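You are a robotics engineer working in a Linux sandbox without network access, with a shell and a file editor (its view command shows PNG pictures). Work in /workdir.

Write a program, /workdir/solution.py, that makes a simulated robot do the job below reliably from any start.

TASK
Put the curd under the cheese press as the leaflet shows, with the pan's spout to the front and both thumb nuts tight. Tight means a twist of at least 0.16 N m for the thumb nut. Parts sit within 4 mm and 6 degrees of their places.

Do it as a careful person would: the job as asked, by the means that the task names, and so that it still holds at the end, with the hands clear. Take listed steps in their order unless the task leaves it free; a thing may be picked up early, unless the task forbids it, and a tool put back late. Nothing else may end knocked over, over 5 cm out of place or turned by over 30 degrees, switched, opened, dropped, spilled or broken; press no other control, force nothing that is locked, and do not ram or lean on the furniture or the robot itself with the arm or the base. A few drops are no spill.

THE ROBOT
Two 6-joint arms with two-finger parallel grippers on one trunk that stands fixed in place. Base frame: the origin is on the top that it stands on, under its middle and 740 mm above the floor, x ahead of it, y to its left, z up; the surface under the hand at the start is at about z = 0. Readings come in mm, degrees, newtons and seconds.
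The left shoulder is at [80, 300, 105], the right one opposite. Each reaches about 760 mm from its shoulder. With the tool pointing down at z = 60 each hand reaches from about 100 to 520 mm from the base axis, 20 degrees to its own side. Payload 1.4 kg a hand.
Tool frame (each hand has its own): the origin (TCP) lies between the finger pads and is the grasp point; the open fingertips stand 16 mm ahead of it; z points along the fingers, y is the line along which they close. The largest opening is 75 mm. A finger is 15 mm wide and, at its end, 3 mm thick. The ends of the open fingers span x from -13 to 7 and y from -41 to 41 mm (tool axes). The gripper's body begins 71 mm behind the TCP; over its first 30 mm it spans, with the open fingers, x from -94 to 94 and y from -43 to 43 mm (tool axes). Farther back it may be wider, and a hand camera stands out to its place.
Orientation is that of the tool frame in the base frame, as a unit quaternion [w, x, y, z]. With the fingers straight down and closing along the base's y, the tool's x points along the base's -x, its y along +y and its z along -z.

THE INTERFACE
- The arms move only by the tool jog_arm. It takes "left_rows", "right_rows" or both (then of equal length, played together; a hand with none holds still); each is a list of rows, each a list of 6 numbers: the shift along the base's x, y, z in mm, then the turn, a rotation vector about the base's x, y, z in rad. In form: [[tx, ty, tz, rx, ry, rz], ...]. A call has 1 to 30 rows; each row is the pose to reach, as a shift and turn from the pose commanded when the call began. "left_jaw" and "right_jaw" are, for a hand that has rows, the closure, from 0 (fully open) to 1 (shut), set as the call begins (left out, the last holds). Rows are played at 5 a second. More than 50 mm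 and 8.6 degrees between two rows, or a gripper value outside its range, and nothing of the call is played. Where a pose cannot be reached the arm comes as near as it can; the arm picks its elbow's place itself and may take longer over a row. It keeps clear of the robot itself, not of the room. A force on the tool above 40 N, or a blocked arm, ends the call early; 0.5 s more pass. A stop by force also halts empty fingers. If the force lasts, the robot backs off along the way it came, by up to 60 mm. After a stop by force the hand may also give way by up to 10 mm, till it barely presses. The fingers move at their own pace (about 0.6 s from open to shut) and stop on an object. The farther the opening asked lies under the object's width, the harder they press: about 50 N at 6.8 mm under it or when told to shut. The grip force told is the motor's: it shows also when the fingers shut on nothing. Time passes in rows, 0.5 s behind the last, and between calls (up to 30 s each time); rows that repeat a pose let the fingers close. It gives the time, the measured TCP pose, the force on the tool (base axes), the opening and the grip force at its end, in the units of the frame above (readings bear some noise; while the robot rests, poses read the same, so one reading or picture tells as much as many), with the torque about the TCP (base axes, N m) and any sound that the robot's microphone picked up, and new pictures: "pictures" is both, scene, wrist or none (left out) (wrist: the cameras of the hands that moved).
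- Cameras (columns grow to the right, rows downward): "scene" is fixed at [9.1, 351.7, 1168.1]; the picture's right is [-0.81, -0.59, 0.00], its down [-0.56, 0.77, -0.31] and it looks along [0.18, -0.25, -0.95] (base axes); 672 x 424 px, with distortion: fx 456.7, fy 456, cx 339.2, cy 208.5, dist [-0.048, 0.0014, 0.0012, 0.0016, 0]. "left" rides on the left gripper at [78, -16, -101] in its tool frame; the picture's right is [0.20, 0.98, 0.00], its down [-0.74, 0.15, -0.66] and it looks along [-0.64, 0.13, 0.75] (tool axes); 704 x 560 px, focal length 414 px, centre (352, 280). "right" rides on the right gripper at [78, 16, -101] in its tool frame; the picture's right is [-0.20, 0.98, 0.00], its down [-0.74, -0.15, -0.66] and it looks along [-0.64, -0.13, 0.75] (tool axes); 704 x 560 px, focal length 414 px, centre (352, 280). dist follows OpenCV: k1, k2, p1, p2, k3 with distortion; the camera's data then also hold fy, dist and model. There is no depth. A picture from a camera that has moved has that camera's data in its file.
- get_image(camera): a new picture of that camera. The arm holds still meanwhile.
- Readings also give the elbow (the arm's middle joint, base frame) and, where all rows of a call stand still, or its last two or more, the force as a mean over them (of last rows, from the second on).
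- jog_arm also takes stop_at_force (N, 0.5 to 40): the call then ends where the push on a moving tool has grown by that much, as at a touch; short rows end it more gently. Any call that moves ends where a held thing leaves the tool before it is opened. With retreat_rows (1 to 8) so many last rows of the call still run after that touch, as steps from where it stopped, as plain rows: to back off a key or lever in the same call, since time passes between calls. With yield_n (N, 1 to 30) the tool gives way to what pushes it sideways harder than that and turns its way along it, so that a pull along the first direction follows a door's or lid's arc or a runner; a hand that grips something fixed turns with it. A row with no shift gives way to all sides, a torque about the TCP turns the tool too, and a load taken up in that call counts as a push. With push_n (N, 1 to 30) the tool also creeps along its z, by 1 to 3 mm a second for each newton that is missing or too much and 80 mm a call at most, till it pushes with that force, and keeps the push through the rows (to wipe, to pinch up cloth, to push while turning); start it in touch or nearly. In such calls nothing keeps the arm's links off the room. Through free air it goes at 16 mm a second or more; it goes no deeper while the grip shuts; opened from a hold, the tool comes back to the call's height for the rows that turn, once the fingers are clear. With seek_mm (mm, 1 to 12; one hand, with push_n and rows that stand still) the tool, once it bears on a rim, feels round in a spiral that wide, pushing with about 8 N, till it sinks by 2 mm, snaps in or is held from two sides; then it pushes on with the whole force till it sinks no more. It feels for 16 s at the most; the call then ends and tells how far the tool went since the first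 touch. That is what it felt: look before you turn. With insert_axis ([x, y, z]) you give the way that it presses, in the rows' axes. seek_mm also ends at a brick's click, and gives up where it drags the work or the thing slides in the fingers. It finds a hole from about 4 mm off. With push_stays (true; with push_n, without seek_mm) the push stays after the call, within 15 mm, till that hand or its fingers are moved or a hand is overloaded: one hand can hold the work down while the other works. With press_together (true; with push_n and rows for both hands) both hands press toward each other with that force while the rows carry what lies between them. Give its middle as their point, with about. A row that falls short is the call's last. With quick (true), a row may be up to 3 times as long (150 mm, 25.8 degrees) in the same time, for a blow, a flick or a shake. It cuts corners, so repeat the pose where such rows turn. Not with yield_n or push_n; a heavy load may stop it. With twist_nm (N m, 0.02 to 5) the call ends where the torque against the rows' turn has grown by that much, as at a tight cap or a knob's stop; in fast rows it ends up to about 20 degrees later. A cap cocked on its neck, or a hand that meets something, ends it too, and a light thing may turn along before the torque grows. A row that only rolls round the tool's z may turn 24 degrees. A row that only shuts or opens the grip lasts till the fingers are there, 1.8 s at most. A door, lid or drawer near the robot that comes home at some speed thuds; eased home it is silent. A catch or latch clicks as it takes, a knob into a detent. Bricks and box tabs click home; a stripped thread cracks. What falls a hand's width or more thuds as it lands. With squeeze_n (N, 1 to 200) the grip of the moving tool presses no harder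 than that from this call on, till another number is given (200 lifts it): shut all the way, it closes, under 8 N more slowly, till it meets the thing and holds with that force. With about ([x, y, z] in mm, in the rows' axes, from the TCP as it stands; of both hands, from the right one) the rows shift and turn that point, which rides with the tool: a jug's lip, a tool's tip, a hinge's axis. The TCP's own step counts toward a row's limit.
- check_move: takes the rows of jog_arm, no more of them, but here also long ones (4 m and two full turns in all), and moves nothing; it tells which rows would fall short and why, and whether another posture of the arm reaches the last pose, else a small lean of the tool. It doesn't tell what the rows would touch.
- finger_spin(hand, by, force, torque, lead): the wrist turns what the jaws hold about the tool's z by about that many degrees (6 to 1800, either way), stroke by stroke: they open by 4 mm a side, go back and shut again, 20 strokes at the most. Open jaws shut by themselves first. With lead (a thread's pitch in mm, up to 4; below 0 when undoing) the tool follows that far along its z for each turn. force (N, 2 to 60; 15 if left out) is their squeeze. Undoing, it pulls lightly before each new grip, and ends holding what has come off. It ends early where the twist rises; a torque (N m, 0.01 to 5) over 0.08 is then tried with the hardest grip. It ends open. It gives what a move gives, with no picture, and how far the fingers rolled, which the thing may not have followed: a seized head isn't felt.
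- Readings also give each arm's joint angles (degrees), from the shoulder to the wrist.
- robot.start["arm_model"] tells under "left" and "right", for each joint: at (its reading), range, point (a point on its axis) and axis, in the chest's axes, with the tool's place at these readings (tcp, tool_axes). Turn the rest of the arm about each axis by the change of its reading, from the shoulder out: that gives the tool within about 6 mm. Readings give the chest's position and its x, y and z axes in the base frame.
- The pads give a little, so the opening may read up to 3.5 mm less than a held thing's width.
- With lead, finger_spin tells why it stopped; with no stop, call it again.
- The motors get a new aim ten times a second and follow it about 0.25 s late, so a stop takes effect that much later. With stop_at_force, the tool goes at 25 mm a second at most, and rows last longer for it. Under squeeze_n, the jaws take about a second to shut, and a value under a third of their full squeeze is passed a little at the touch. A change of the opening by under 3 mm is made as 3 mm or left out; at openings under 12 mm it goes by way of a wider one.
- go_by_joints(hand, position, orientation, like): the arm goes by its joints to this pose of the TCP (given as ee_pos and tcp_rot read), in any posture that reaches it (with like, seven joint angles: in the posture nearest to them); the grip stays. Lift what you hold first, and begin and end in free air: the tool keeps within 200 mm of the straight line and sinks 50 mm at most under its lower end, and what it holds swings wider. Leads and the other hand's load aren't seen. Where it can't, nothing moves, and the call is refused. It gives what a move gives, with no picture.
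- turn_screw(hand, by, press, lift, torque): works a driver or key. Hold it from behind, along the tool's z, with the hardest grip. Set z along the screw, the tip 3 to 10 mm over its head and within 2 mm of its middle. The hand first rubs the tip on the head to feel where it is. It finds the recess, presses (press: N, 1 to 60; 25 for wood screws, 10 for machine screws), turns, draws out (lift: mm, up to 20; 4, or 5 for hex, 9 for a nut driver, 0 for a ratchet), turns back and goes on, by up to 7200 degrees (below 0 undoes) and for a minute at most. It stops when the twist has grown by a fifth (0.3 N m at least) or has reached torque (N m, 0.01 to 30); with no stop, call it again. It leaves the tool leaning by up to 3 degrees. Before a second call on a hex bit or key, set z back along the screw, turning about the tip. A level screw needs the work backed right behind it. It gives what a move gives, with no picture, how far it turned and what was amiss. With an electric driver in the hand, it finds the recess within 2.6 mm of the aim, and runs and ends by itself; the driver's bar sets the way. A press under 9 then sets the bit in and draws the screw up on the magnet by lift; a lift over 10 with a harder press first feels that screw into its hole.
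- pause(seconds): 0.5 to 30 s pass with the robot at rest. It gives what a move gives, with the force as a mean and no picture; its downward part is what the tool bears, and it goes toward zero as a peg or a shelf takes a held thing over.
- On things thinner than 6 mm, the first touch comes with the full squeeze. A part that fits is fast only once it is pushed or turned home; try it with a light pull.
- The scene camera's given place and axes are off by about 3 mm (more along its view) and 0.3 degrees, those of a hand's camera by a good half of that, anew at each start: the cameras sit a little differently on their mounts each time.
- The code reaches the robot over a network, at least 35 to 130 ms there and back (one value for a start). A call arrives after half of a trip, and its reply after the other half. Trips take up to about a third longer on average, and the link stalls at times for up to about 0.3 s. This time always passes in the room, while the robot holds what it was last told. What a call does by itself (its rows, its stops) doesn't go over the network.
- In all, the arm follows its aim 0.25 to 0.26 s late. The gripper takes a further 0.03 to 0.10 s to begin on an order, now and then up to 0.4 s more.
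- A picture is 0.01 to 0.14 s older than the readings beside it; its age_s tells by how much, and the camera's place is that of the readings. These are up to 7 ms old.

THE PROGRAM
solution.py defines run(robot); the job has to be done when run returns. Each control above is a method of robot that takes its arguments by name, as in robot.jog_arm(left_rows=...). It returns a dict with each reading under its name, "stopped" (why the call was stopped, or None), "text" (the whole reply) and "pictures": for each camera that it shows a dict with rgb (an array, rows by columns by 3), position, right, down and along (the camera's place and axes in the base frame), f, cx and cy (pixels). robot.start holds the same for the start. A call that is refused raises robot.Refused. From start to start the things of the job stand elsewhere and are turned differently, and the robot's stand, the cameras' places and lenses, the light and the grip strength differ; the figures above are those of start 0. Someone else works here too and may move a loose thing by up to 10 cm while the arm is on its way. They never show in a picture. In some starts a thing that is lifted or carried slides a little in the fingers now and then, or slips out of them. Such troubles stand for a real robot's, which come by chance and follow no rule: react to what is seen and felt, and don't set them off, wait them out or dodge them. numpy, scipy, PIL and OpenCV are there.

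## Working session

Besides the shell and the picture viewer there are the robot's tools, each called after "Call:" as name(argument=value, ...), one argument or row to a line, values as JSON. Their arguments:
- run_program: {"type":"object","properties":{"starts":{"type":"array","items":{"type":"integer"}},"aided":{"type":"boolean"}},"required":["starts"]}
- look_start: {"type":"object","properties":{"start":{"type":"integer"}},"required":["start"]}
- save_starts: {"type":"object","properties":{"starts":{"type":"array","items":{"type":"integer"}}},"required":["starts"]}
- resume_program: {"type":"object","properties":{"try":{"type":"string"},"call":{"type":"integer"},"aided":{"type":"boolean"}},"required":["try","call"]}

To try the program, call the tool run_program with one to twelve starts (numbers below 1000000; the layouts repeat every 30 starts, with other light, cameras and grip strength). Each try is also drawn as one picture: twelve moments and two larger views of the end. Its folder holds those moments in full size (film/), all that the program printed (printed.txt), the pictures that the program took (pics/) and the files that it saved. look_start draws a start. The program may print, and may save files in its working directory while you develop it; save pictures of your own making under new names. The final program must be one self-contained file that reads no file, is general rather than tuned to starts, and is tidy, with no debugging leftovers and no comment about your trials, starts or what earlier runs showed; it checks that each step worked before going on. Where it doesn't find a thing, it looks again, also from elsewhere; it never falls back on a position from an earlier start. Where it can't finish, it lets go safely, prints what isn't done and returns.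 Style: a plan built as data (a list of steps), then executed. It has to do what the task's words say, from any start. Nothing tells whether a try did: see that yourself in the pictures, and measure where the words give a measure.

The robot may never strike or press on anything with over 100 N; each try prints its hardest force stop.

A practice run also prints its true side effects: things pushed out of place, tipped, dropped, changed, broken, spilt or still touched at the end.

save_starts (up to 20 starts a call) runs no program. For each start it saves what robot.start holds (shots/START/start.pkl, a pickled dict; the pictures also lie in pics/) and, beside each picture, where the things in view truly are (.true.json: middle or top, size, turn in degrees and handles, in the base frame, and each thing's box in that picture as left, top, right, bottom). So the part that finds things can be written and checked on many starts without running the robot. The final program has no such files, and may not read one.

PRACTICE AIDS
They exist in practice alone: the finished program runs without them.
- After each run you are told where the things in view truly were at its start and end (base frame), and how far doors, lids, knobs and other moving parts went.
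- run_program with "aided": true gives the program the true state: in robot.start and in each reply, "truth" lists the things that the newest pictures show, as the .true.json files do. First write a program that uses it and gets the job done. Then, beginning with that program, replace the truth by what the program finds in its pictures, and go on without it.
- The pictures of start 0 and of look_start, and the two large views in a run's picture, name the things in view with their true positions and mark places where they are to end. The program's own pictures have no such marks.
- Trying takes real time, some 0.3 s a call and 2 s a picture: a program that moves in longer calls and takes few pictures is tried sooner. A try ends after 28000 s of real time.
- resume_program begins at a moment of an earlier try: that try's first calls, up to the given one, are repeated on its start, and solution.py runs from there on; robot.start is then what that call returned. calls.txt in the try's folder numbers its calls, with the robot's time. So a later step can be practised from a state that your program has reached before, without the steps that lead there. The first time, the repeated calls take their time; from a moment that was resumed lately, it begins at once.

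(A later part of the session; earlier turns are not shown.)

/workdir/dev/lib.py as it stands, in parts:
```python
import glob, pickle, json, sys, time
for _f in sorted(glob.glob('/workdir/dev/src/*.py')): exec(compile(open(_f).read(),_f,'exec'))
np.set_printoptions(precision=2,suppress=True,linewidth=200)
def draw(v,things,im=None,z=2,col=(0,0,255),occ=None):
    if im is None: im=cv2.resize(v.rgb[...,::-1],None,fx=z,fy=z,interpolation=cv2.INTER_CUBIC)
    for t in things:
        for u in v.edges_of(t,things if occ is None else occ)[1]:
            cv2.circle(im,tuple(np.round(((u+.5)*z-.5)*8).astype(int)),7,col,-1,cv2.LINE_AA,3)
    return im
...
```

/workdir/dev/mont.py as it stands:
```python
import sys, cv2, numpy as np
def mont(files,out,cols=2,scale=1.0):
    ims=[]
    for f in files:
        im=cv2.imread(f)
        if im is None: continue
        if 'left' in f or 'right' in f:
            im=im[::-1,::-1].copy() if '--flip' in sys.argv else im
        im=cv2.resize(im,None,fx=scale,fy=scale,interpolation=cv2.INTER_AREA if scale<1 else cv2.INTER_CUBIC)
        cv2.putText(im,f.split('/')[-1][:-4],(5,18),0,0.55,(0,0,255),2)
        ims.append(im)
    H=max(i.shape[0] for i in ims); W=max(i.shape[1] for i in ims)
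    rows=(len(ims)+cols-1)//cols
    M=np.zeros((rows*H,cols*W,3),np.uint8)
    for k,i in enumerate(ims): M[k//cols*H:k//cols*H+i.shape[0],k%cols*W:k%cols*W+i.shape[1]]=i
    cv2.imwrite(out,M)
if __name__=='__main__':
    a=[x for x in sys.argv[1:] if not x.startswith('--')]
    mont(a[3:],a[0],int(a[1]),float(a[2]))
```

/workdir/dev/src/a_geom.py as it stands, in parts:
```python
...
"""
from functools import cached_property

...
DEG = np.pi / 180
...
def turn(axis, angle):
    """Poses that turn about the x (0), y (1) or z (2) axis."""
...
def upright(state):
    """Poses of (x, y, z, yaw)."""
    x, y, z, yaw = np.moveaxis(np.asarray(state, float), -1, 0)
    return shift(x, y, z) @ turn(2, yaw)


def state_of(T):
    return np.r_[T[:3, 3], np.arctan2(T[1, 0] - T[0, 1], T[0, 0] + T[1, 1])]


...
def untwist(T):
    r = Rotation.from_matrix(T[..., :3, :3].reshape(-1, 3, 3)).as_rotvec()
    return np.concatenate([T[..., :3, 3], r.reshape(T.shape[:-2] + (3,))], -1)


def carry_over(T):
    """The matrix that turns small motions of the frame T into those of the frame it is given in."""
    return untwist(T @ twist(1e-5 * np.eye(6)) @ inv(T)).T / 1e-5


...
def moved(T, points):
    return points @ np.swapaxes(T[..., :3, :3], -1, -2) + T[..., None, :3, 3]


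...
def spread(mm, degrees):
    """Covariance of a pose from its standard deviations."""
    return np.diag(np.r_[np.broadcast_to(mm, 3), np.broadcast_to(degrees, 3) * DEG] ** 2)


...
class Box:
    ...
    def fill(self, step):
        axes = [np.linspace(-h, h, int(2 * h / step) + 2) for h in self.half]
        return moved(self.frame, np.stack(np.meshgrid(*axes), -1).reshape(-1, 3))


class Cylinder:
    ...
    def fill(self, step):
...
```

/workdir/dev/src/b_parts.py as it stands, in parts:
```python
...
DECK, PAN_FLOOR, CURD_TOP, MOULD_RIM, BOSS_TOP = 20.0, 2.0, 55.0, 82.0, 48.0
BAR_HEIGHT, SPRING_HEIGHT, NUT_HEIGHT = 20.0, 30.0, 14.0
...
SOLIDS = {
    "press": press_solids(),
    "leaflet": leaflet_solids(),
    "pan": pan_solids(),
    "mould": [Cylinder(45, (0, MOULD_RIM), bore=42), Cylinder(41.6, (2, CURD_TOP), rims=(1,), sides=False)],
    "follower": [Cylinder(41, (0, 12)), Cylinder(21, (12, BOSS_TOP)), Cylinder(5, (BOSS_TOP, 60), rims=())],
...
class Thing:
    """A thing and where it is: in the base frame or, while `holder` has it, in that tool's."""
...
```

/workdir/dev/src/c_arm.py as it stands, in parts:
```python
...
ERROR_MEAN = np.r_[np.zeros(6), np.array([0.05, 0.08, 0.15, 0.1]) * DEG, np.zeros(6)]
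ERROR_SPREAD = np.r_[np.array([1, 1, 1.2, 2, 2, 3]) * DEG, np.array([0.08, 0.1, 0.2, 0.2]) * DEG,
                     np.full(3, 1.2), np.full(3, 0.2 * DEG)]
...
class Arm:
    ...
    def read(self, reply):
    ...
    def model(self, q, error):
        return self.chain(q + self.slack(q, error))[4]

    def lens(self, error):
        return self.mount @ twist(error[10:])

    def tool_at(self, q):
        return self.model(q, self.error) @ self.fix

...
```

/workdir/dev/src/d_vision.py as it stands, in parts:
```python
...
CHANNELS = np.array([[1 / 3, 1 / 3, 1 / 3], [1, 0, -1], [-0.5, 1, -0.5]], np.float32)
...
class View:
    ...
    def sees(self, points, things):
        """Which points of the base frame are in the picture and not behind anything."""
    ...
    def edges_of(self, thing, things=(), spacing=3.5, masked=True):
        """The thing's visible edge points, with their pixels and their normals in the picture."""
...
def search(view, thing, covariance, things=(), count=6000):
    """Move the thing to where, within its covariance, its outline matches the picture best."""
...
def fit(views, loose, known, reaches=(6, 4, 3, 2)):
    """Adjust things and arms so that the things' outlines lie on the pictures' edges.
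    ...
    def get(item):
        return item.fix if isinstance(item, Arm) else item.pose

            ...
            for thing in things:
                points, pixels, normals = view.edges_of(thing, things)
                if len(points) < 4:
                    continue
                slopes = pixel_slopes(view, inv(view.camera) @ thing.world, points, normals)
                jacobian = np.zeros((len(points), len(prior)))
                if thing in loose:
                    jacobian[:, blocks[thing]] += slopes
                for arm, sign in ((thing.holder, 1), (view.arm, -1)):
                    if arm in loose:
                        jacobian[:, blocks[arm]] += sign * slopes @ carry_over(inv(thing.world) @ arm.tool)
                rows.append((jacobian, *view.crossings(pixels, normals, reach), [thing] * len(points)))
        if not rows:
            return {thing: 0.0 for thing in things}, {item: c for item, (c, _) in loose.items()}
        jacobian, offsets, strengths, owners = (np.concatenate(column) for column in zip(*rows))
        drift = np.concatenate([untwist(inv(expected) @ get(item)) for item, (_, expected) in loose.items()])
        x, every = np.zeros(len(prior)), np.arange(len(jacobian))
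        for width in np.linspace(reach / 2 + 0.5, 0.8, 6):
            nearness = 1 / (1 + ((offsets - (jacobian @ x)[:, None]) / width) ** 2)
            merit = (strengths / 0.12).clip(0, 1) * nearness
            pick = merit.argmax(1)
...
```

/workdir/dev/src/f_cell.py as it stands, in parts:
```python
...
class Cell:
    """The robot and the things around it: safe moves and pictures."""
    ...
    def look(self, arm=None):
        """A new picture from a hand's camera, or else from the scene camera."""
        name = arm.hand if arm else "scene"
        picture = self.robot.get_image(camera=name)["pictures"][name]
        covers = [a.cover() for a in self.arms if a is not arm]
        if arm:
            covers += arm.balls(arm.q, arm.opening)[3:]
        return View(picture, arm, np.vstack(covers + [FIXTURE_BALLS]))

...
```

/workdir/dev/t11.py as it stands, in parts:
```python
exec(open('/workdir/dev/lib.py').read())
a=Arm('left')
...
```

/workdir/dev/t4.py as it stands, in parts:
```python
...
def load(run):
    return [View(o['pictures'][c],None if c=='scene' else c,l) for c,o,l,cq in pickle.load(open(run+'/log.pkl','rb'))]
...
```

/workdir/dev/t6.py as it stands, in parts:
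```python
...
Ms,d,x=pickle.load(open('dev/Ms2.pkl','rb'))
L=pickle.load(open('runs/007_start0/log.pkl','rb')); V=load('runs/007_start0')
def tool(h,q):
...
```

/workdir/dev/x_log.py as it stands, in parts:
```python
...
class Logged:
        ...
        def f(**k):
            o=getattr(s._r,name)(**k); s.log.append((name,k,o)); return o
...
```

```bash
cd /workdir/dev; cat > src/e_find.py <<'E'
# ---------------------------------------------------------------- finding the things

MAP_STEP = 2.0
MAP_POINTS = np.dstack(np.meshgrid(np.arange(-20, 720, MAP_STEP), np.arange(-670, 670, MAP_STEP), indexing="ij"))
Mark = namedtuple("Mark", "height half colour tolerance yaws")
# How things look from above: the height and half size of their main outline, their colour
# against the table's (brightness, red over blue, green) and the turns to try, in degrees.
MARKS = {
    "press": Mark(DECK, (72, 125), (0.4, 0.7, 0.07), (0.45, 0.25, 0.1), range(-88, 92, 4)),
    "leaflet": Mark(26, (14, 210), (0.65, 0.12, 0), (0.3, 0.15, 0.07), range(-45, 48, 3)),
    "mould": Mark(MOULD_RIM, (44,), (0.5, 0.25, 0.05), (0.3, 0.2, 0.1), (0,)),
    "bar": Mark(BAR_HEIGHT, (15, 115), (-0.1, 0.8, -0.03), (0.35, 0.25, 0.08), range(-90, 90, 3)),
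    "follower": Mark(12, (41,), (0.3, 0.65, 0.06), (0.4, 0.22, 0.08), (0,)),
    "pan": Mark(20, (57, 63), (0.2, 0.04, 0), (0.6, 0.14, 0.06), range(-90, 90, 4)),
    "nut": Mark(NUT_HEIGHT, (15,), (-0.1, 1.15, 0.3), (0.5, 0.45, 0.16), (0,)),
    "spring": Mark(SPRING_HEIGHT / 2, (10,), (0, 0.03, 0), (2, 0.14, 0.07), (0,)),
}


def open_ground(view, things):
    """The pixels that show neither the robot nor any of these things."""
    mask = view.free.astype(np.uint8)
    back = inv(view.camera)
    around = np.array([(np.cos(a), np.sin(a), z) for a in np.arange(0, 6.2, 0.52) for z in (-0.4, 0.4)])
    clouds = [moved(back, ball[None, :3]) + ball[3] * around for ball in view.blockers]
    clouds += [moved(back @ thing.world, solid.fill(30)) for thing in things for solid in thing.solids]
    for cloud in clouds:
        cloud = cloud[cloud[:, 2] > 20]
        if len(cloud):
            cv2.fillConvexPoly(mask, cv2.convexHull(view.pixels(cloud).astype(np.int32)), 0)
    return cv2.erode(mask, np.ones((7, 7), np.uint8))


def top_view(views, things, mark):
    """Maps of the level plane at the mark's height: cover, colour match and edges, over all views."""
    points = np.dstack([MAP_POINTS, np.full(MAP_POINTS.shape[:2], mark.height)])
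    total = np.zeros(points.shape[:2] + (5,), np.float32)
    for view in views:
        local = moved(inv(view.camera), points).astype(np.float32)
        pixels = view.pixels(local).astype(np.float32)
        seen = cv2.remap(open_ground(view, things), pixels, None, cv2.INTER_NEAREST) * (local[..., 2] > 20)
        middle = seen * (abs(MAP_POINTS - [330, 0]) < [280, 560]).all(2) > 0
        if middle.sum() < 300:
            continue
        colours = cv2.remap(np.log(cv2.GaussianBlur(view.rgb, (0, 0), 0.8) + np.float32(12)) @ CHANNELS.T,
                            pixels, None, cv2.INTER_LINEAR)
        colours -= np.median(colours[middle], axis=0)
        hue = np.exp(-(((colours - np.float32(mark.colour)) / np.float32(mark.tolerance)) ** 2).sum(2) / 2)
        gx, gy = (cv2.Sobel(colours, cv2.CV_32F, *d) / 8 for d in ((0, 1), (1, 0)))
        xx, yy, xy = ((a * b).sum(2) for a, b in ((gx, gx), (gy, gy), (gx, gy)))
        edge = (np.sqrt(xx + yy) / 0.08 - 0.2).clip(0, 1)
        gain = edge / (xx + yy + 1e-9)
        distance = norm(local, axis=2)
        sharpness = (400 / distance).clip(0, 1) ** 2 * (abs(view.camera[2, 3] - mark.height) / distance) ** 3
        weight = cv2.erode(seen, np.ones((3, 3), np.uint8)) * sharpness
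        total += np.dstack([np.ones_like(hue), hue, edge, (xx - yy) * gain, 2 * xy * gain]) * weight[..., None]
    total /= total[..., :1] + 0.003
    return cv2.split(cv2.GaussianBlur(total, (0, 0), 0.8))


def candidates(views, things, kind, count=3):
    """The best places for a thing of this kind on the table: (score, pose), the best first."""
    mark = MARKS[kind]
    cover, hue, edge, edge_cos, edge_sin = top_view(views, things, mark)
    size = int((norm(mark.half) + 30) / MAP_STEP)
    grid = np.dstack(np.mgrid[-size:size + 1, -size:size + 1]) * MAP_STEP

    def mean(image, kernel, signs=1.0):
        return cv2.filter2D(image, -1, np.float32(kernel * signs / kernel.sum()), borderType=cv2.BORDER_CONSTANT)

    best, best_yaw = np.full(hue.shape, -1.0), np.zeros(hue.shape)
    for yaw in np.array(mark.yaws) * DEG:
        local = grid @ turn(2, yaw)[:2, :2]
        if len(mark.half) == 1:
            outside, normal = norm(local, axis=2) - mark.half[0], np.arctan2(grid[..., 1], grid[..., 0])
        else:
            beyond = abs(local) - mark.half
            outside, normal = beyond.max(2), yaw + beyond.argmax(2) * np.pi / 2
        rim, face, ring = np.exp(-(outside / 2) ** 2), outside < -1, (outside > 6) & (outside < 22)
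        if kind == "leaflet":
            rim, ring = rim * (local[..., 0] < 0), ring & (local[..., 0] < 0)
        if kind == "spring":
            score = mean(edge * hue, face) - 1.5 * mean(edge + 0.4 * (1 - hue), ring)
        else:
            lines = mean(edge_cos, rim, np.cos(2 * normal)) + mean(edge_sin, rim, np.sin(2 * normal))
            colour = mean(hue, face) - (0 if kind == "pan" else 0.5 * mean(hue, ring))
            score = np.sqrt(colour.clip(0) * (0.15 + lines).clip(0))
        best_yaw[score > best] = yaw
        best = np.maximum(best, score)
    found = []
    for _ in range(count):
        at = np.unravel_index(best.argmax(), best.shape)
        found.append((best[at], upright([*MAP_POINTS[at], 0, best_yaw[at]])))
        best[norm(MAP_POINTS - MAP_POINTS[at], axis=2) < 1.5 * max(mark.half) + 10] = -1
    return found


# ---------------------------------------------------------------- calibration

ARM_NOISE = spread(0.8, 0.17)


class Calibration:
    """The press's place and both arms' errors, from the hand cameras' sightings of the press."""

    def __init__(self, arms, press):
        self.arms, self.press, self.sightings = arms, press, []
        self.start = np.r_[state_of(press.pose), ERROR_MEAN, ERROR_MEAN]
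        self.spread = np.r_[12, 12, 1, 3 * DEG, ERROR_SPREAD, ERROR_SPREAD]
        self.x, self.covariance = np.zeros(len(self.start)), np.eye(len(self.start))

    def unpack(self, x):
        values = self.start + x * self.spread
        return upright(values[:4]), dict(zip(self.arms, np.split(values[4:], 2)))

    def misses(self, x, arm, joints, cameras):
        """From the modelled tool to the one that each camera pose, in the press's frame, implies."""
        press, errors = self.unpack(x)
        return untwist(inv(arm.model(joints, errors[arm])) @ press @ cameras @ inv(arm.lens(errors[arm])))

    def doubt(self, view):
        """Covariance of the tool's pose against the press, for this view."""
        camera = inv(self.press.pose) @ view.camera
        probes = self.x + 1e-4 * np.vstack([0 * self.x, np.eye(len(self.x))])
        misses = np.array([self.misses(x, view.arm, view.q, camera) for x in probes])
        slopes = (misses[1:] - misses[0]).T / 1e-4
        return slopes @ self.covariance @ slopes.T + ARM_NOISE

    def sight(self, view, things):
        """Measure the press in a picture and learn from it. Returns whether it was seen well."""
        arm, press, home = view.arm, self.press, self.press.pose
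        doubt, tool = self.doubt(view), arm.tool_at(view.q)
        to_press = carry_over(inv(home) @ tool)
        search(view, press, to_press @ doubt @ to_press.T, things)
        arm.fix, press.pose = inv(tool) @ home @ inv(press.pose) @ tool, home
        shares, covariances = fit([view], {arm: (spread(30, 6), arm.fix)}, things)
        camera, arm.fix = inv(home) @ view.camera, np.eye(4)
        if shares[press] < 0.6:
            return False
        self.sightings.append((arm, view.q, camera, inv(np.linalg.cholesky(covariances[arm] + ARM_NOISE))))
        self.update()
        return True

    def update(self):
        groups = [(arm, *map(np.array, zip(*[s[1:] for s in self.sightings if s[0] is arm])))
                  for arm in self.arms if any(s[0] is arm for s in self.sightings)]

        def residuals(x):
            rows = np.vstack([np.einsum("nij,nj->ni", whiten, self.misses(x, arm, joints, cameras))
                              for arm, joints, cameras, whiten in groups])
            return np.r_[x, (rows / (1 + (rows ** 2).sum(1, keepdims=True) / trust) ** 0.35).ravel()]

        for trust in (1000, 20):
            result = least_squares(residuals, self.x, method="lm")
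            self.x = result.x
        self.covariance = inv(result.jac.T @ result.jac)
        self.press.pose, errors = self.unpack(self.x)
        for arm in self.arms:
            arm.error = errors[arm]


E
sed -i 's/^from functools import cached_property/from collections import namedtuple\nfrom functools import cached_property/' src/a_geom.py
cat >> lib.py <<'E'
class Fake:
    def __init__(s,log): s.start=log[0][2]
    def get_image(s,camera): return s.reply
def replay(path):
    """cell, views of a logged run"""
    log=pickle.load(open(path+'/log.pkl','rb')); f=Fake(log); c=Cell(f); views=[]
    for name,k,o in log[1:]:
        if name=='get_image':
            f.reply=o; views.append(c.look({a.hand:a for a in c.arms}.get(k['camera'])))
        else:
            for a in c.arms: a.read(o)
    return c,views
def grid(ims,cols,out,scale=1):
    ims=[cv2.resize(i,None,fx=scale,fy=scale,interpolation=cv2.INTER_AREA) for i in ims]
    H=max(i.shape[0] for i in ims); W=max(i.shape[1] for i in ims); M=np.zeros(((len(ims)+cols-1)//cols*H,cols*W,3),np.uint8)
    for k,i in enumerate(ims): M[k//cols*H:k//cols*H+i.shape[0],k%cols*W:k%cols*W+i.shape[1]]=i
    cv2.imwrite('/workdir/dev/'+out,M)
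E
cat > t12.py <<'E'
exec(open('/workdir/dev/lib.py').read())
for s in map(int,sys.argv[1:]):
    c,views=replay(f'/workdir/runs/010_start{s}'); t=time.time()
    cand=candidates(views[:1],[],'press'); print(s,'scene',[(round(a,2),state_of(p)/[1,1,1,DEG]) for a,p in cand],time.time()-t)
    press=Thing('press',cand[0][1]); cal=Calibration(c.arms,press)
    slab=SOLIDS['press'][0].fill(20)
    todo=views[1:]; ims=[]
    while todo:
        fr=[v.sees(moved(press.pose,slab),[]).mean() for v in todo]; v=todo.pop(int(np.argmax(fr)))
        if max(fr)<0.3: break
        t=time.time(); d=np.sqrt(np.diag(cal.doubt(v)))/[1,1,1,DEG,DEG,DEG]; ok=cal.sight(v,[press])
        print(v.arm.hand,round(max(fr),2),ok,d,state_of(press.pose)/[1,1,1,DEG],round(time.time()-t,2)); ims.append(draw(v,[press]))
    for a,q,C,W in cal.sightings:
        m=cal.misses(cal.x,a,q,C); print(a.hand,m/[1,1,1,DEG,DEG,DEG],((W@m)**2).sum().round(1))
    for a in c.arms: print(a.error[:10]/DEG,a.error[10:13],a.error[13:]/DEG)
    grid(ims,4,'v.png',0.35)
E
python t12.py 0 1
```

```text
0 scene [(np.float64(0.85), array([290., -14.,   0.,   0.])), (np.float64(0.24), array([ 478., -194.,    0.,    8.])), (np.float64(0.19), array([608., -44.,   0.,   4.]))] 1.536731481552124
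left 0.96 True [13.3  15.47 11.12  2.8   2.41  4.03] [298.24 -19.66   0.06  -0.47] 1.37
right 0.89 True [ 9.01 12.6   8.34  2.35  2.14  3.56] [302.32 -17.8    0.17   0.39] 1.43
right 0.9 True [3.08 1.59 2.26 0.28 0.29 0.28] [301.75 -16.84   0.13   0.14] 1.55
right 0.89 True [3.7  3.48 2.31 0.8  0.48 0.57] [304.12 -17.21   0.03   0.51] 1.9
left 0.83 False [4.9  3.63 2.44 0.8  0.5  0.58] [304.12 -17.21   0.03   0.51] 1.15
left 0.82 False [2.73 3.71 2.   0.42 0.57 0.32] [304.12 -17.21   0.03   0.51] 1.14
right 0.75 False [1.74 1.91 1.34 0.29 0.27 0.22] [304.12 -17.21   0.03   0.51] 1.09
left 0.65 True [2.63 1.37 1.96 0.26 0.27 0.26] [303.42 -17.03   0.08   0.63] 1.92
left 0.45 False [1.8  1.38 1.8  0.23 0.24 0.24] [303.42 -17.03   0.08   0.63] 1.11
right 0.34 True [1.53 1.35 1.43 0.22 0.23 0.22] [303.05 -16.5    0.09   0.52] 1.89
left [-0.77  0.6   0.53 -0.1  -0.16  0.14] 3.0
right [-0.25 -0.29 -1.29 -0.25  0.    0.05] 1.7
right [ 2.69  2.06 -1.86 -0.28  0.42  0.18] 23.3
right [-3.4  -0.02  2.42  0.24  0.59 -0.16] 22.8
left [-0.55 -1.42 -1.04  0.08  0.39 -0.28] 6.0
right [ 0.69 -2.93 -1.27  0.02 -0.63  0.07] 9.9
[-0.49 -0.61 -0.11 -0.79 -0.13 -2.08  0.04  0.08  0.14  0.1 ] [0.09 0.29 0.12] [ 0.01 -0.01 -0.01]
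[ 0.17  0.06 -0.02 -1.45 -0.6   2.47  0.03  0.08  0.14  0.06] [0.39 0.4  0.07] [ 0.14 -0.02 -0.03]
1 scene [(np.float64(0.18), array([ 428., -246.,    0.,  -88.])), (np.float64(0.17), array([ 640., -326.,    0.,   56.])), (np.float64(0.12), array([640., -52.,   0.,   0.]))] 1.8363831043243408
left 1.0 False [21.6  15.38 14.82  2.8   2.41  4.03] [ 428. -246.    0.  -88.] 1.05
left 1.0 False [23.1  15.19 13.96  2.7   2.43  4.09] [ 428. -246.    0.  -88.] 1.07
right 0.99 False [12.96 15.96 11.86  2.81  2.41  4.02] [ 428. -246.    0.  -88.] 1.04
left 0.97 False [14.99 27.24  9.03  2.51  2.6   4.1 ] [ 428. -246.    0.  -88.] 1.07
right 0.75 False [13.72 14.   11.19  2.8   2.4   4.04] [ 428. -246.    0.  -88.] 1.01
right 0.46 False [17.96 14.67 10.66  2.52  2.6   4.09] [ 428. -246.    0.  -88.] 0.97
right 0.41 False [14.29 16.93 15.3   2.8   2.4   4.03] [ 428. -246.    0.  -88.] 0.99
right 0.31 False [13.93 14.73 13.14  2.8   2.41  4.03] [ 428. -246.    0.  -88.] 1.01
[0.   0.   0.   0.   0.   0.   0.05 0.08 0.15 0.1 ] [0. 0. 0.] [0. 0. 0.]
[0.   0.   0.   0.   0.   0.   0.05 0.08 0.15 0.1 ] [0. 0. 0.] [0. 0. 0.]
```

```bash
cd /workdir/dev; python t12.py 0 >/dev/null; python mont.py m0.png 3 1 ../runs/010_start{0,1,2}/pics/0*[1-9]_scene.png
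```

```text
(no output)
```

View /workdir/dev/v.png

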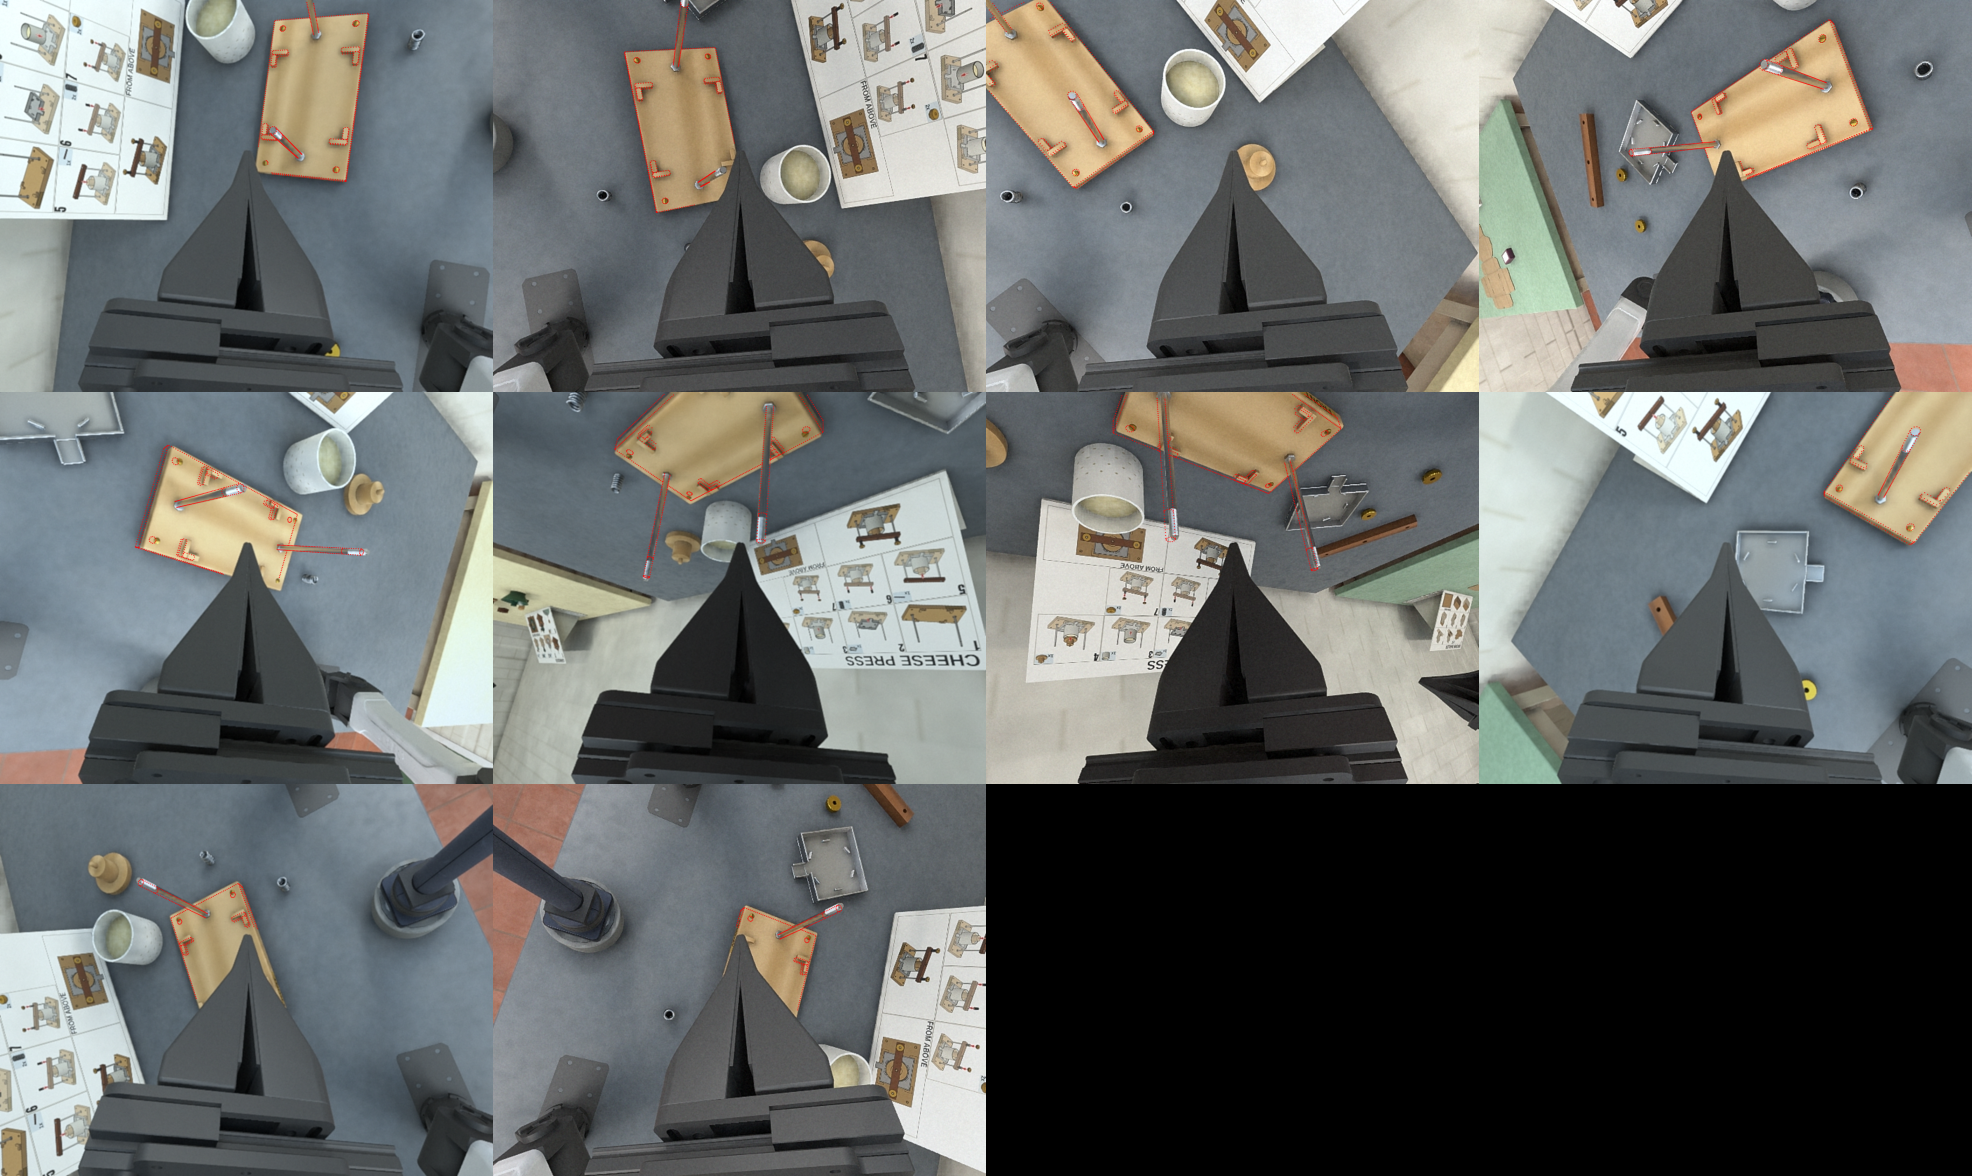

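View /workdir/dev/m0.png

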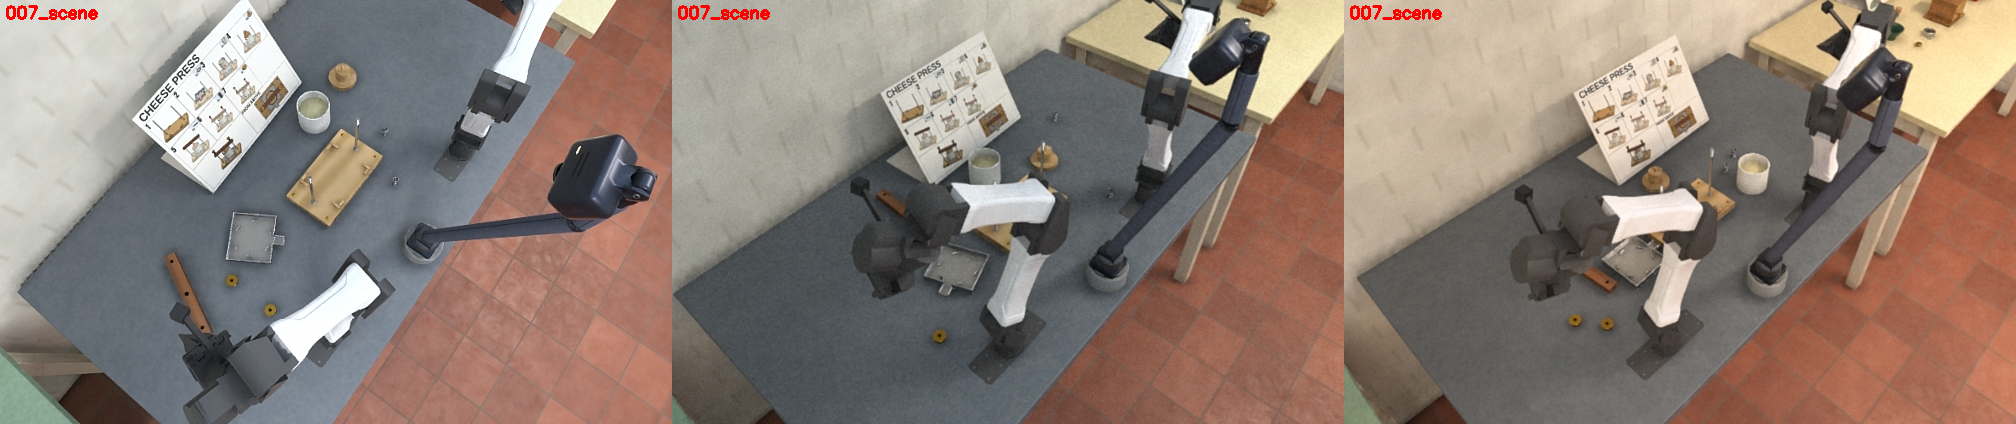

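```bash
cd /workdir/dev; cat > t13.py <<'E'
exec(open('/workdir/dev/lib.py').read())
c,views=replay(f'/workdir/runs/010_start0')
press=Thing('press',upright([303,-17,0,0.008])); cal=Calibration(c.arms,press)
c.arms[0].error[:6]=np.array([-0.49,-0.61,-0.11,-0.79,-0.13,-2.08])*DEG
c.arms[1].error[:6]=np.array([0.17,0.06,-0.02,-1.45,-0.6,2.47])*DEG
ims=[]
for i in (4,7,6,10,14,13):
    v=views[i]; arm=v.arm; home=press.pose
    for rep in range(3):
        arm.fix=np.eye(4); tool=arm.tool_at(v.q); tp=carry_over(inv(home)@tool)
        search(v,press,tp@spread(5,1)@tp.T)
        arm.fix, press.pose = inv(tool) @ home @ inv(press.pose) @ tool, home; f0=untwist(arm.fix)/[1,1,1,DEG,DEG,DEG]
        sh,cv=fit([v],{arm:(spread(30,6),arm.fix)},[press])
        print(i,f0,untwist(arm.fix)/[1,1,1,DEG,DEG,DEG],round(sh[press],2),np.sqrt(np.diag(cv[arm]))/[1,1,1,DEG,DEG,DEG])
    im=draw(v,[press],z=3); u=v.edges_of(press)[1]*3; a=u.min(0).astype(int).clip(20)-20; b=u.max(0).astype(int)+20
    im=im[a[1]:b[1],a[0]:b[0]]; ims.append(cv2.resize(im,None,fx=640/max(im.shape),fy=640/max(im.shape),interpolation=cv2.INTER_AREA))
grid(ims,3,'v.png')
E
python t13.py
```

```text
4 [ 1.02 -1.53  1.08 -0.46 -0.41  0.1 ] [-0.55  0.7   0.56 -0.06 -0.11  0.21] 0.88 [1.28 0.61 1.03 0.11 0.15 0.11]
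4 [-2.32  0.43  0.82 -0.16  0.12  0.12] [-1.15 -0.01  0.96 -0.16 -0.05  0.09] 0.88 [1.32 0.61 1.02 0.11 0.15 0.11]
4 [-1.3   0.82  2.17 -0.13 -0.13 -0.04] [-1.1   0.77  0.34 -0.1  -0.05  0.13] 0.87 [1.35 0.62 1.02 0.11 0.16 0.11]
7 [-2.59  1.25  1.92  0.87  0.07  1.  ] [-5.51 -1.48  3.6   0.38  0.67  1.01] 0.88 [1.15 0.54 0.73 0.08 0.13 0.1 ]
7 [-2.42  1.78  1.22  1.02  0.13  0.84] [-4.6  -1.24  2.4   0.19  0.25  1.08] 0.85 [1.09 0.52 0.74 0.08 0.12 0.1 ]
7 [-3.68  0.98  3.18  0.91  0.13  0.78] [-3.65  3.24 -0.43  1.06  0.69  1.15] 0.41 [1.62 0.88 1.08 0.18 0.2  0.16]
6 [-0.52 -0.28  1.83 -0.11  0.89  0.04] [-9.62  0.73 -2.45  0.58  2.87 -0.22] 0.38 [2.34 1.14 2.   0.21 0.29 0.2 ]
6 [ 0.73  0.33  2.43 -0.04  0.74  0.15] [6.16 5.85 3.78 0.78 0.81 0.48] 0.33 [1.98 1.06 2.35 0.23 0.24 0.19]
6 [0.07 0.46 2.79 0.05 0.78 0.01] [-3.36  4.   -4.92  1.4   1.96 -0.04] 0.34 [1.47 0.78 2.5  0.22 0.18 0.18]
10 [ 1.04  1.36 -1.44 -0.38  0.67  0.17] [ 2.17  2.28 -2.32 -0.33  0.56  0.19] 0.92 [1.04 0.53 0.76 0.09 0.11 0.11]
10 [ 1.36  1.91 -1.45 -0.29  0.7   0.1 ] [ 2.15  2.27 -2.33 -0.33  0.56  0.19] 0.92 [1.04 0.53 0.75 0.08 0.11 0.11]
10 [ 2.35  2.56 -2.04 -0.24  0.55  0.1 ] [ 2.19  2.26 -2.34 -0.33  0.56  0.19] 0.92 [1.04 0.53 0.75 0.08 0.11 0.11]
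14 [-1.3  -1.45  0.63 -0.38  0.28 -0.08] [ 0.54 -0.15  0.95  0.26  0.34 -0.25] 0.69 [0.94 0.41 0.67 0.08 0.11 0.09]
14 [-0.29 -0.44  1.99 -0.24 -0.    0.04] [-2.77 -3.82 -0.48 -0.51  1.1  -0.18] 0.43 [1.58 0.7  1.   0.16 0.2  0.16]
14 [-0.2  -1.28  3.07 -0.4  -0.11 -0.11] [-4.96  0.5   4.44 -0.08  1.72  0.14] 0.38 [1.22 0.75 1.15 0.17 0.16 0.13]
13 [ 0.56 -0.7  -0.9   0.46 -0.16  0.32] [-1.14  7.6   7.53  2.03  0.92  0.19] 0.32 [3.5  1.56 2.55 0.31 0.45 0.25]
13 [-1.86 -1.87 -0.21  0.22  0.3   0.44] [-14.43  -4.09  -1.73  -0.03   3.26   0.67] 0.41 [1.36 0.89 2.32 0.23 0.21 0.13]
13 [-1.3  -2.76  0.14 -0.02  0.1   0.37] [-15.29 -15.27  -2.8   -2.06   2.63   0.47] 0.54 [2.24 1.09 1.46 0.2  0.34 0.11]
```

View /workdir/dev/v.png

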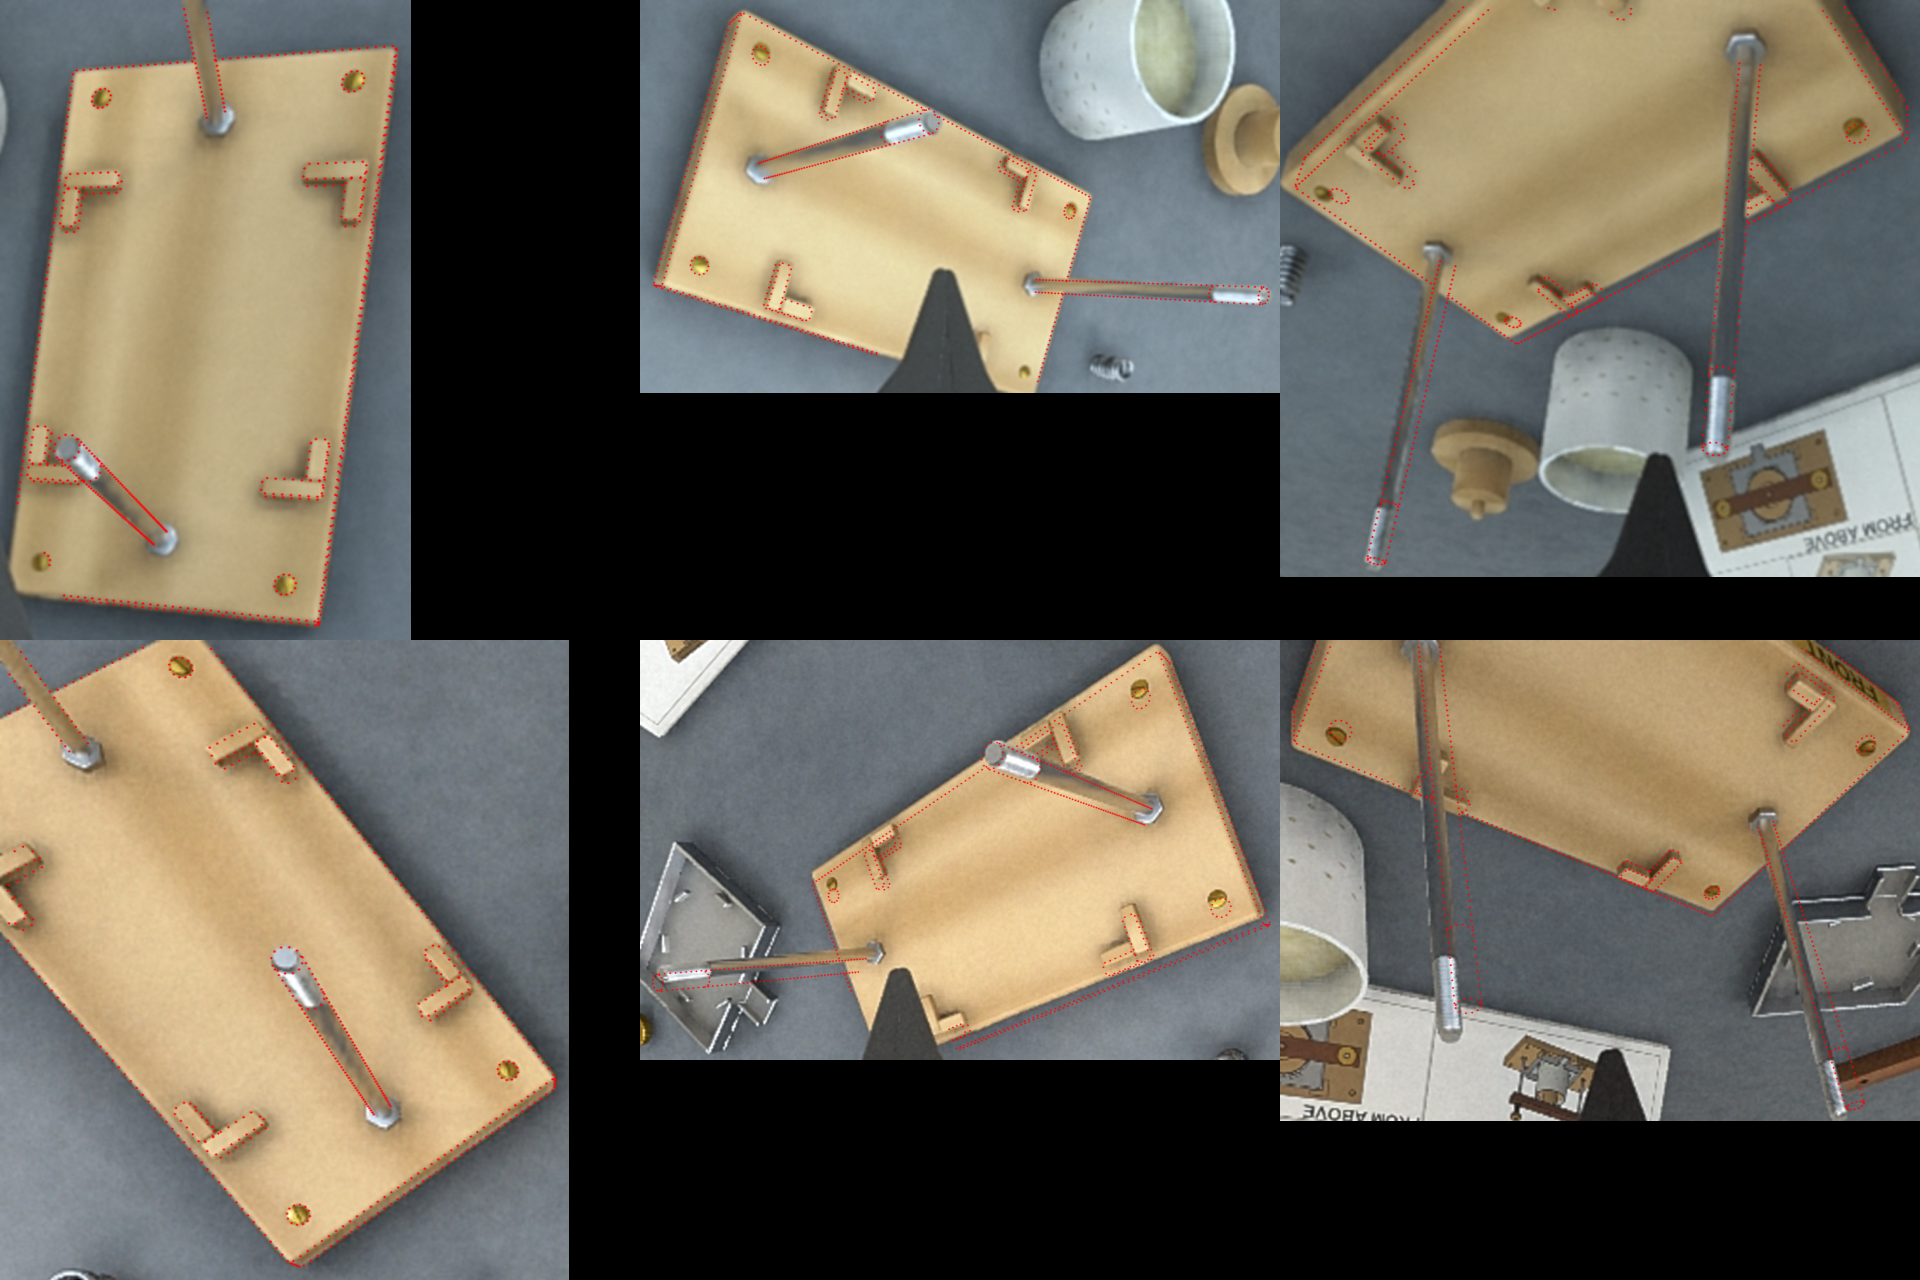

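```bash
cd /workdir/dev; python - <<'E'
s=open('src/d_vision.py').read()
s=s.replace('''                for arm, sign in ((thing.holder, 1), (view.arm, -1)):
                    if arm in loose:
                        jacobian[:, blocks[arm]] += sign * slopes @ carry_over(inv(thing.world) @ arm.tool)
''','''                for arm, sign in ((thing.holder, 1), (view.arm, -1)):
                    if arm in loose:
                        tool = arm.tool_at(view.q) if arm is view.arm else arm.tool
                        jacobian[:, blocks[arm]] += sign * slopes @ carry_over(inv(thing.world) @ tool)
''')
open('src/d_vision.py','w').write(s)
E
python t13.py; sed -i "s/candidates(views\[:1\],/candidates(views,/; s/print(v.arm.hand,round(max(fr),2),ok,d.*; ims.append/print('' if ok else f'REJ {v.arm.hand} {max(fr):.2f}\\\\n',end=''); ims.append/" t12.py; python t12.py 0 1 2
```

```text
4 [ 1.02 -1.53  1.08 -0.46 -0.41  0.1 ] [-1.22  0.3   0.66 -0.13 -0.03  0.1 ] 0.88 [0.92 0.92 0.66 0.13 0.13 0.11]
4 [-2.32  0.43  0.82 -0.16  0.12  0.12] [-1.2   0.3   0.64 -0.13 -0.03  0.1 ] 0.88 [0.92 0.91 0.66 0.13 0.13 0.11]
4 [-1.3   0.82  2.17 -0.13 -0.13 -0.04] [-1.15  0.26  0.63 -0.13 -0.04  0.1 ] 0.88 [0.91 0.91 0.66 0.13 0.13 0.11]
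7 [-2.59  1.25  1.92  0.87  0.07  1.  ] [-3.62  0.94  1.98  0.79  0.29  1.01] 0.89 [0.56 0.83 0.54 0.13 0.09 0.09]
7 [-2.42  1.78  1.22  1.02  0.13  0.84] [-3.59  0.97  1.97  0.79  0.28  1.02] 0.89 [0.56 0.83 0.54 0.13 0.09 0.09]
7 [-3.68  0.98  3.18  0.91  0.13  0.78] [-3.61  0.94  1.98  0.79  0.28  1.01] 0.89 [0.56 0.83 0.54 0.13 0.09 0.09]
6 [-0.52 -0.28  1.83 -0.11  0.89  0.04] [ 0.96  0.02  2.9  -0.09  0.57  0.35] 0.89 [0.76 0.51 0.61 0.1  0.14 0.08]
6 [ 0.73  0.33  2.43 -0.04  0.74  0.15] [ 0.99  0.02  2.92 -0.09  0.56  0.35] 0.89 [0.77 0.51 0.61 0.1  0.14 0.08]
6 [0.07 0.46 2.79 0.05 0.78 0.01] [ 0.93  0.03  2.9  -0.09  0.57  0.35] 0.89 [0.77 0.51 0.61 0.1  0.14 0.09]
10 [ 1.04  1.36 -1.44 -0.38  0.67  0.17] [ 2.13  2.26 -2.32 -0.33  0.57  0.19] 0.92 [0.96 0.53 0.64 0.08 0.12 0.11]
10 [ 1.36  1.91 -1.45 -0.29  0.7   0.1 ] [ 2.16  2.27 -2.32 -0.33  0.56  0.19] 0.93 [0.96 0.53 0.64 0.08 0.12 0.11]
10 [ 2.35  2.56 -2.04 -0.24  0.55  0.1 ] [ 2.17  2.26 -2.33 -0.33  0.56  0.19] 0.93 [0.96 0.53 0.64 0.08 0.12 0.11]
14 [-1.3  -1.45  0.63 -0.38  0.28 -0.08] [-1.06 -0.94  0.14 -0.18  0.34 -0.1 ] 0.89 [0.43 0.65 0.47 0.11 0.08 0.08]
14 [-0.29 -0.44  1.99 -0.24 -0.    0.04] [-1.04 -0.93  0.14 -0.18  0.34 -0.09] 0.89 [0.43 0.66 0.47 0.11 0.08 0.08]
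14 [-0.2  -1.28  3.07 -0.4  -0.11 -0.11] [-1.04 -0.97  0.13 -0.19  0.34 -0.1 ] 0.88 [0.43 0.65 0.47 0.11 0.08 0.08]
13 [ 0.56 -0.7  -0.9   0.46 -0.16  0.32] [ 0.45 -2.08 -0.03  0.12 -0.2   0.2 ] 0.84 [0.78 0.46 0.51 0.09 0.15 0.08]
13 [-1.86 -1.87 -0.21  0.22  0.3   0.44] [ 0.43 -2.08 -0.03  0.12 -0.2   0.2 ] 0.85 [0.78 0.46 0.51 0.09 0.15 0.08]
13 [-1.3  -2.76  0.14 -0.02  0.1   0.37] [ 0.47 -2.08 -0.01  0.12 -0.21  0.2 ] 0.85 [0.78 0.46 0.51 0.09 0.15 0.08]
0 scene [(np.float64(0.56), array([292., -20.,   0.,   0.])), (np.float64(0.21), array([ 472., -206.,    0.,    0.])), (np.float64(0.16), array([604., -24.,   0.,   4.]))] 1.7862825393676758
left [ 0.57 -0.02 -1.02  0.13  0.05  0.04] 1.6
right [ 0.22 -0.37 -0.65 -0.23  0.1  -0.05] 1.4
right [ 3.24  1.72 -1.32 -0.24  0.47  0.06] 25.3
right [-1.46 -0.1   0.39 -0.07  0.24 -0.22] 5.7
left [-1.3  -0.1   0.3  -0.03  0.18  0.21] 3.8
left [ 0.52  0.19  0.83 -0.07 -0.13 -0.  ] 1.1
right [ 0.75 -0.32  0.42  0.09 -0.28  0.03] 2.1
left [ 2.13 -1.72 -1.87  0.35  0.52 -0.28] 23.5
left [ 0.06  0.87 -0.32 -0.06 -0.4  -0.02] 5.2
right [ 0.07 -1.27  0.23  0.2  -0.44  0.12] 8.6
[-0.79 -0.02 -0.02 -0.79 -0.25 -2.81  0.03  0.09  0.13  0.07] [ 0.14  0.3  -0.25] [ 0.05 -0.03 -0.02]
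[-0.19  0.34 -0.22 -1.45 -0.7   2.38  0.02  0.08  0.14  0.02] [-0.81  0.39  0.06] [ 0.06 -0.06  0.03]
1 scene [(np.float64(0.57), array([288., -28.,   0.,   0.])), (np.float64(0.17), array([ 344., -224.,    0.,   24.])), (np.float64(0.16), array([ 604., -218.,    0.,    0.]))] 1.7401301860809326
left [ 1.41  0.09 -0.96  0.23 -0.02 -0.08] 3.9
right [-0.42 -0.09 -0.07 -0.17  0.09  0.04] 1.0
left [ 0.28 -0.03  1.23 -0.16 -0.18  0.09] 2.8
right [-1.55 -0.62  0.28  0.1   0.24 -0.35] 8.0
left [-0.95 -0.12  0.62  0.02  0.13  0.27] 3.9
right [ 2.83 -0.33 -0.54 -0.05  0.07  0.16] 9.6
left [ 2.28 -0.11 -1.78  0.24  0.41 -0.26] 17.3
right [ 1.38  0.62  0.07  0.12 -0.13 -0.02] 1.8
left [ 0.18 -0.47 -0.4  -0.12 -0.43 -0.13] 5.2
right [-0.36  1.25  0.18 -0.03 -0.32  0.16] 3.8
[-0.83  0.26  0.    0.23  1.1   0.81  0.02  0.1   0.14  0.05] [ 0.05 -0.78 -0.23] [ 0.06 -0.06 -0.06]
[ 1.11  0.13 -0.72 -1.64  1.57 -2.05  0.03  0.06  0.13  0.08] [ 0.24 -0.06 -0.89] [0.15 0.1  0.05]
2 scene [(np.float64(0.59), array([294., -18.,   0.,   0.])), (np.float64(0.18), array([290., 184.,   0.,   4.])), (np.float64(0.18), array([ 584., -272.,    0.,    0.]))] 1.772632122039795
left [ 1.17 -0.79 -1.75  0.24  0.13 -0.05] 7.0
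right [ 0.56 -0.97 -0.61 -0.38  0.24  0.02] 4.8
right [ 3.08  2.46 -1.61 -0.43  0.67  0.22] 42.9
right [-1.57  1.1   0.8  -0.02  0.16 -0.16] 5.9
left [ 0.48 -0.13  1.   -0.17 -0.22  0.02] 2.4
left [-2.12 -0.5   0.37 -0.04  0.34  0.41] 12.4
right [-0.45 -0.13  0.15  0.23 -0.11 -0.06] 2.5
left [ 3.49 -2.09 -2.43  0.39  0.89 -0.25] 50.8
left [ 0.27  1.32 -0.44 -0.13 -0.5  -0.12] 9.2
right [ 0.5  -1.62 -0.26  0.15 -0.6   0.06] 12.1
[-0.55  0.7  -0.54 -0.42 -0.07  0.1   0.03  0.08  0.13  0.02] [-0.7   0.74 -0.24] [ 0.07 -0.01  0.05]
[-1.48  0.02  0.76 -1.5  -2.28  0.3   0.02  0.12  0.12  0.04] [0.65 0.4  0.85] [ 0.06  0.04 -0.01]
```

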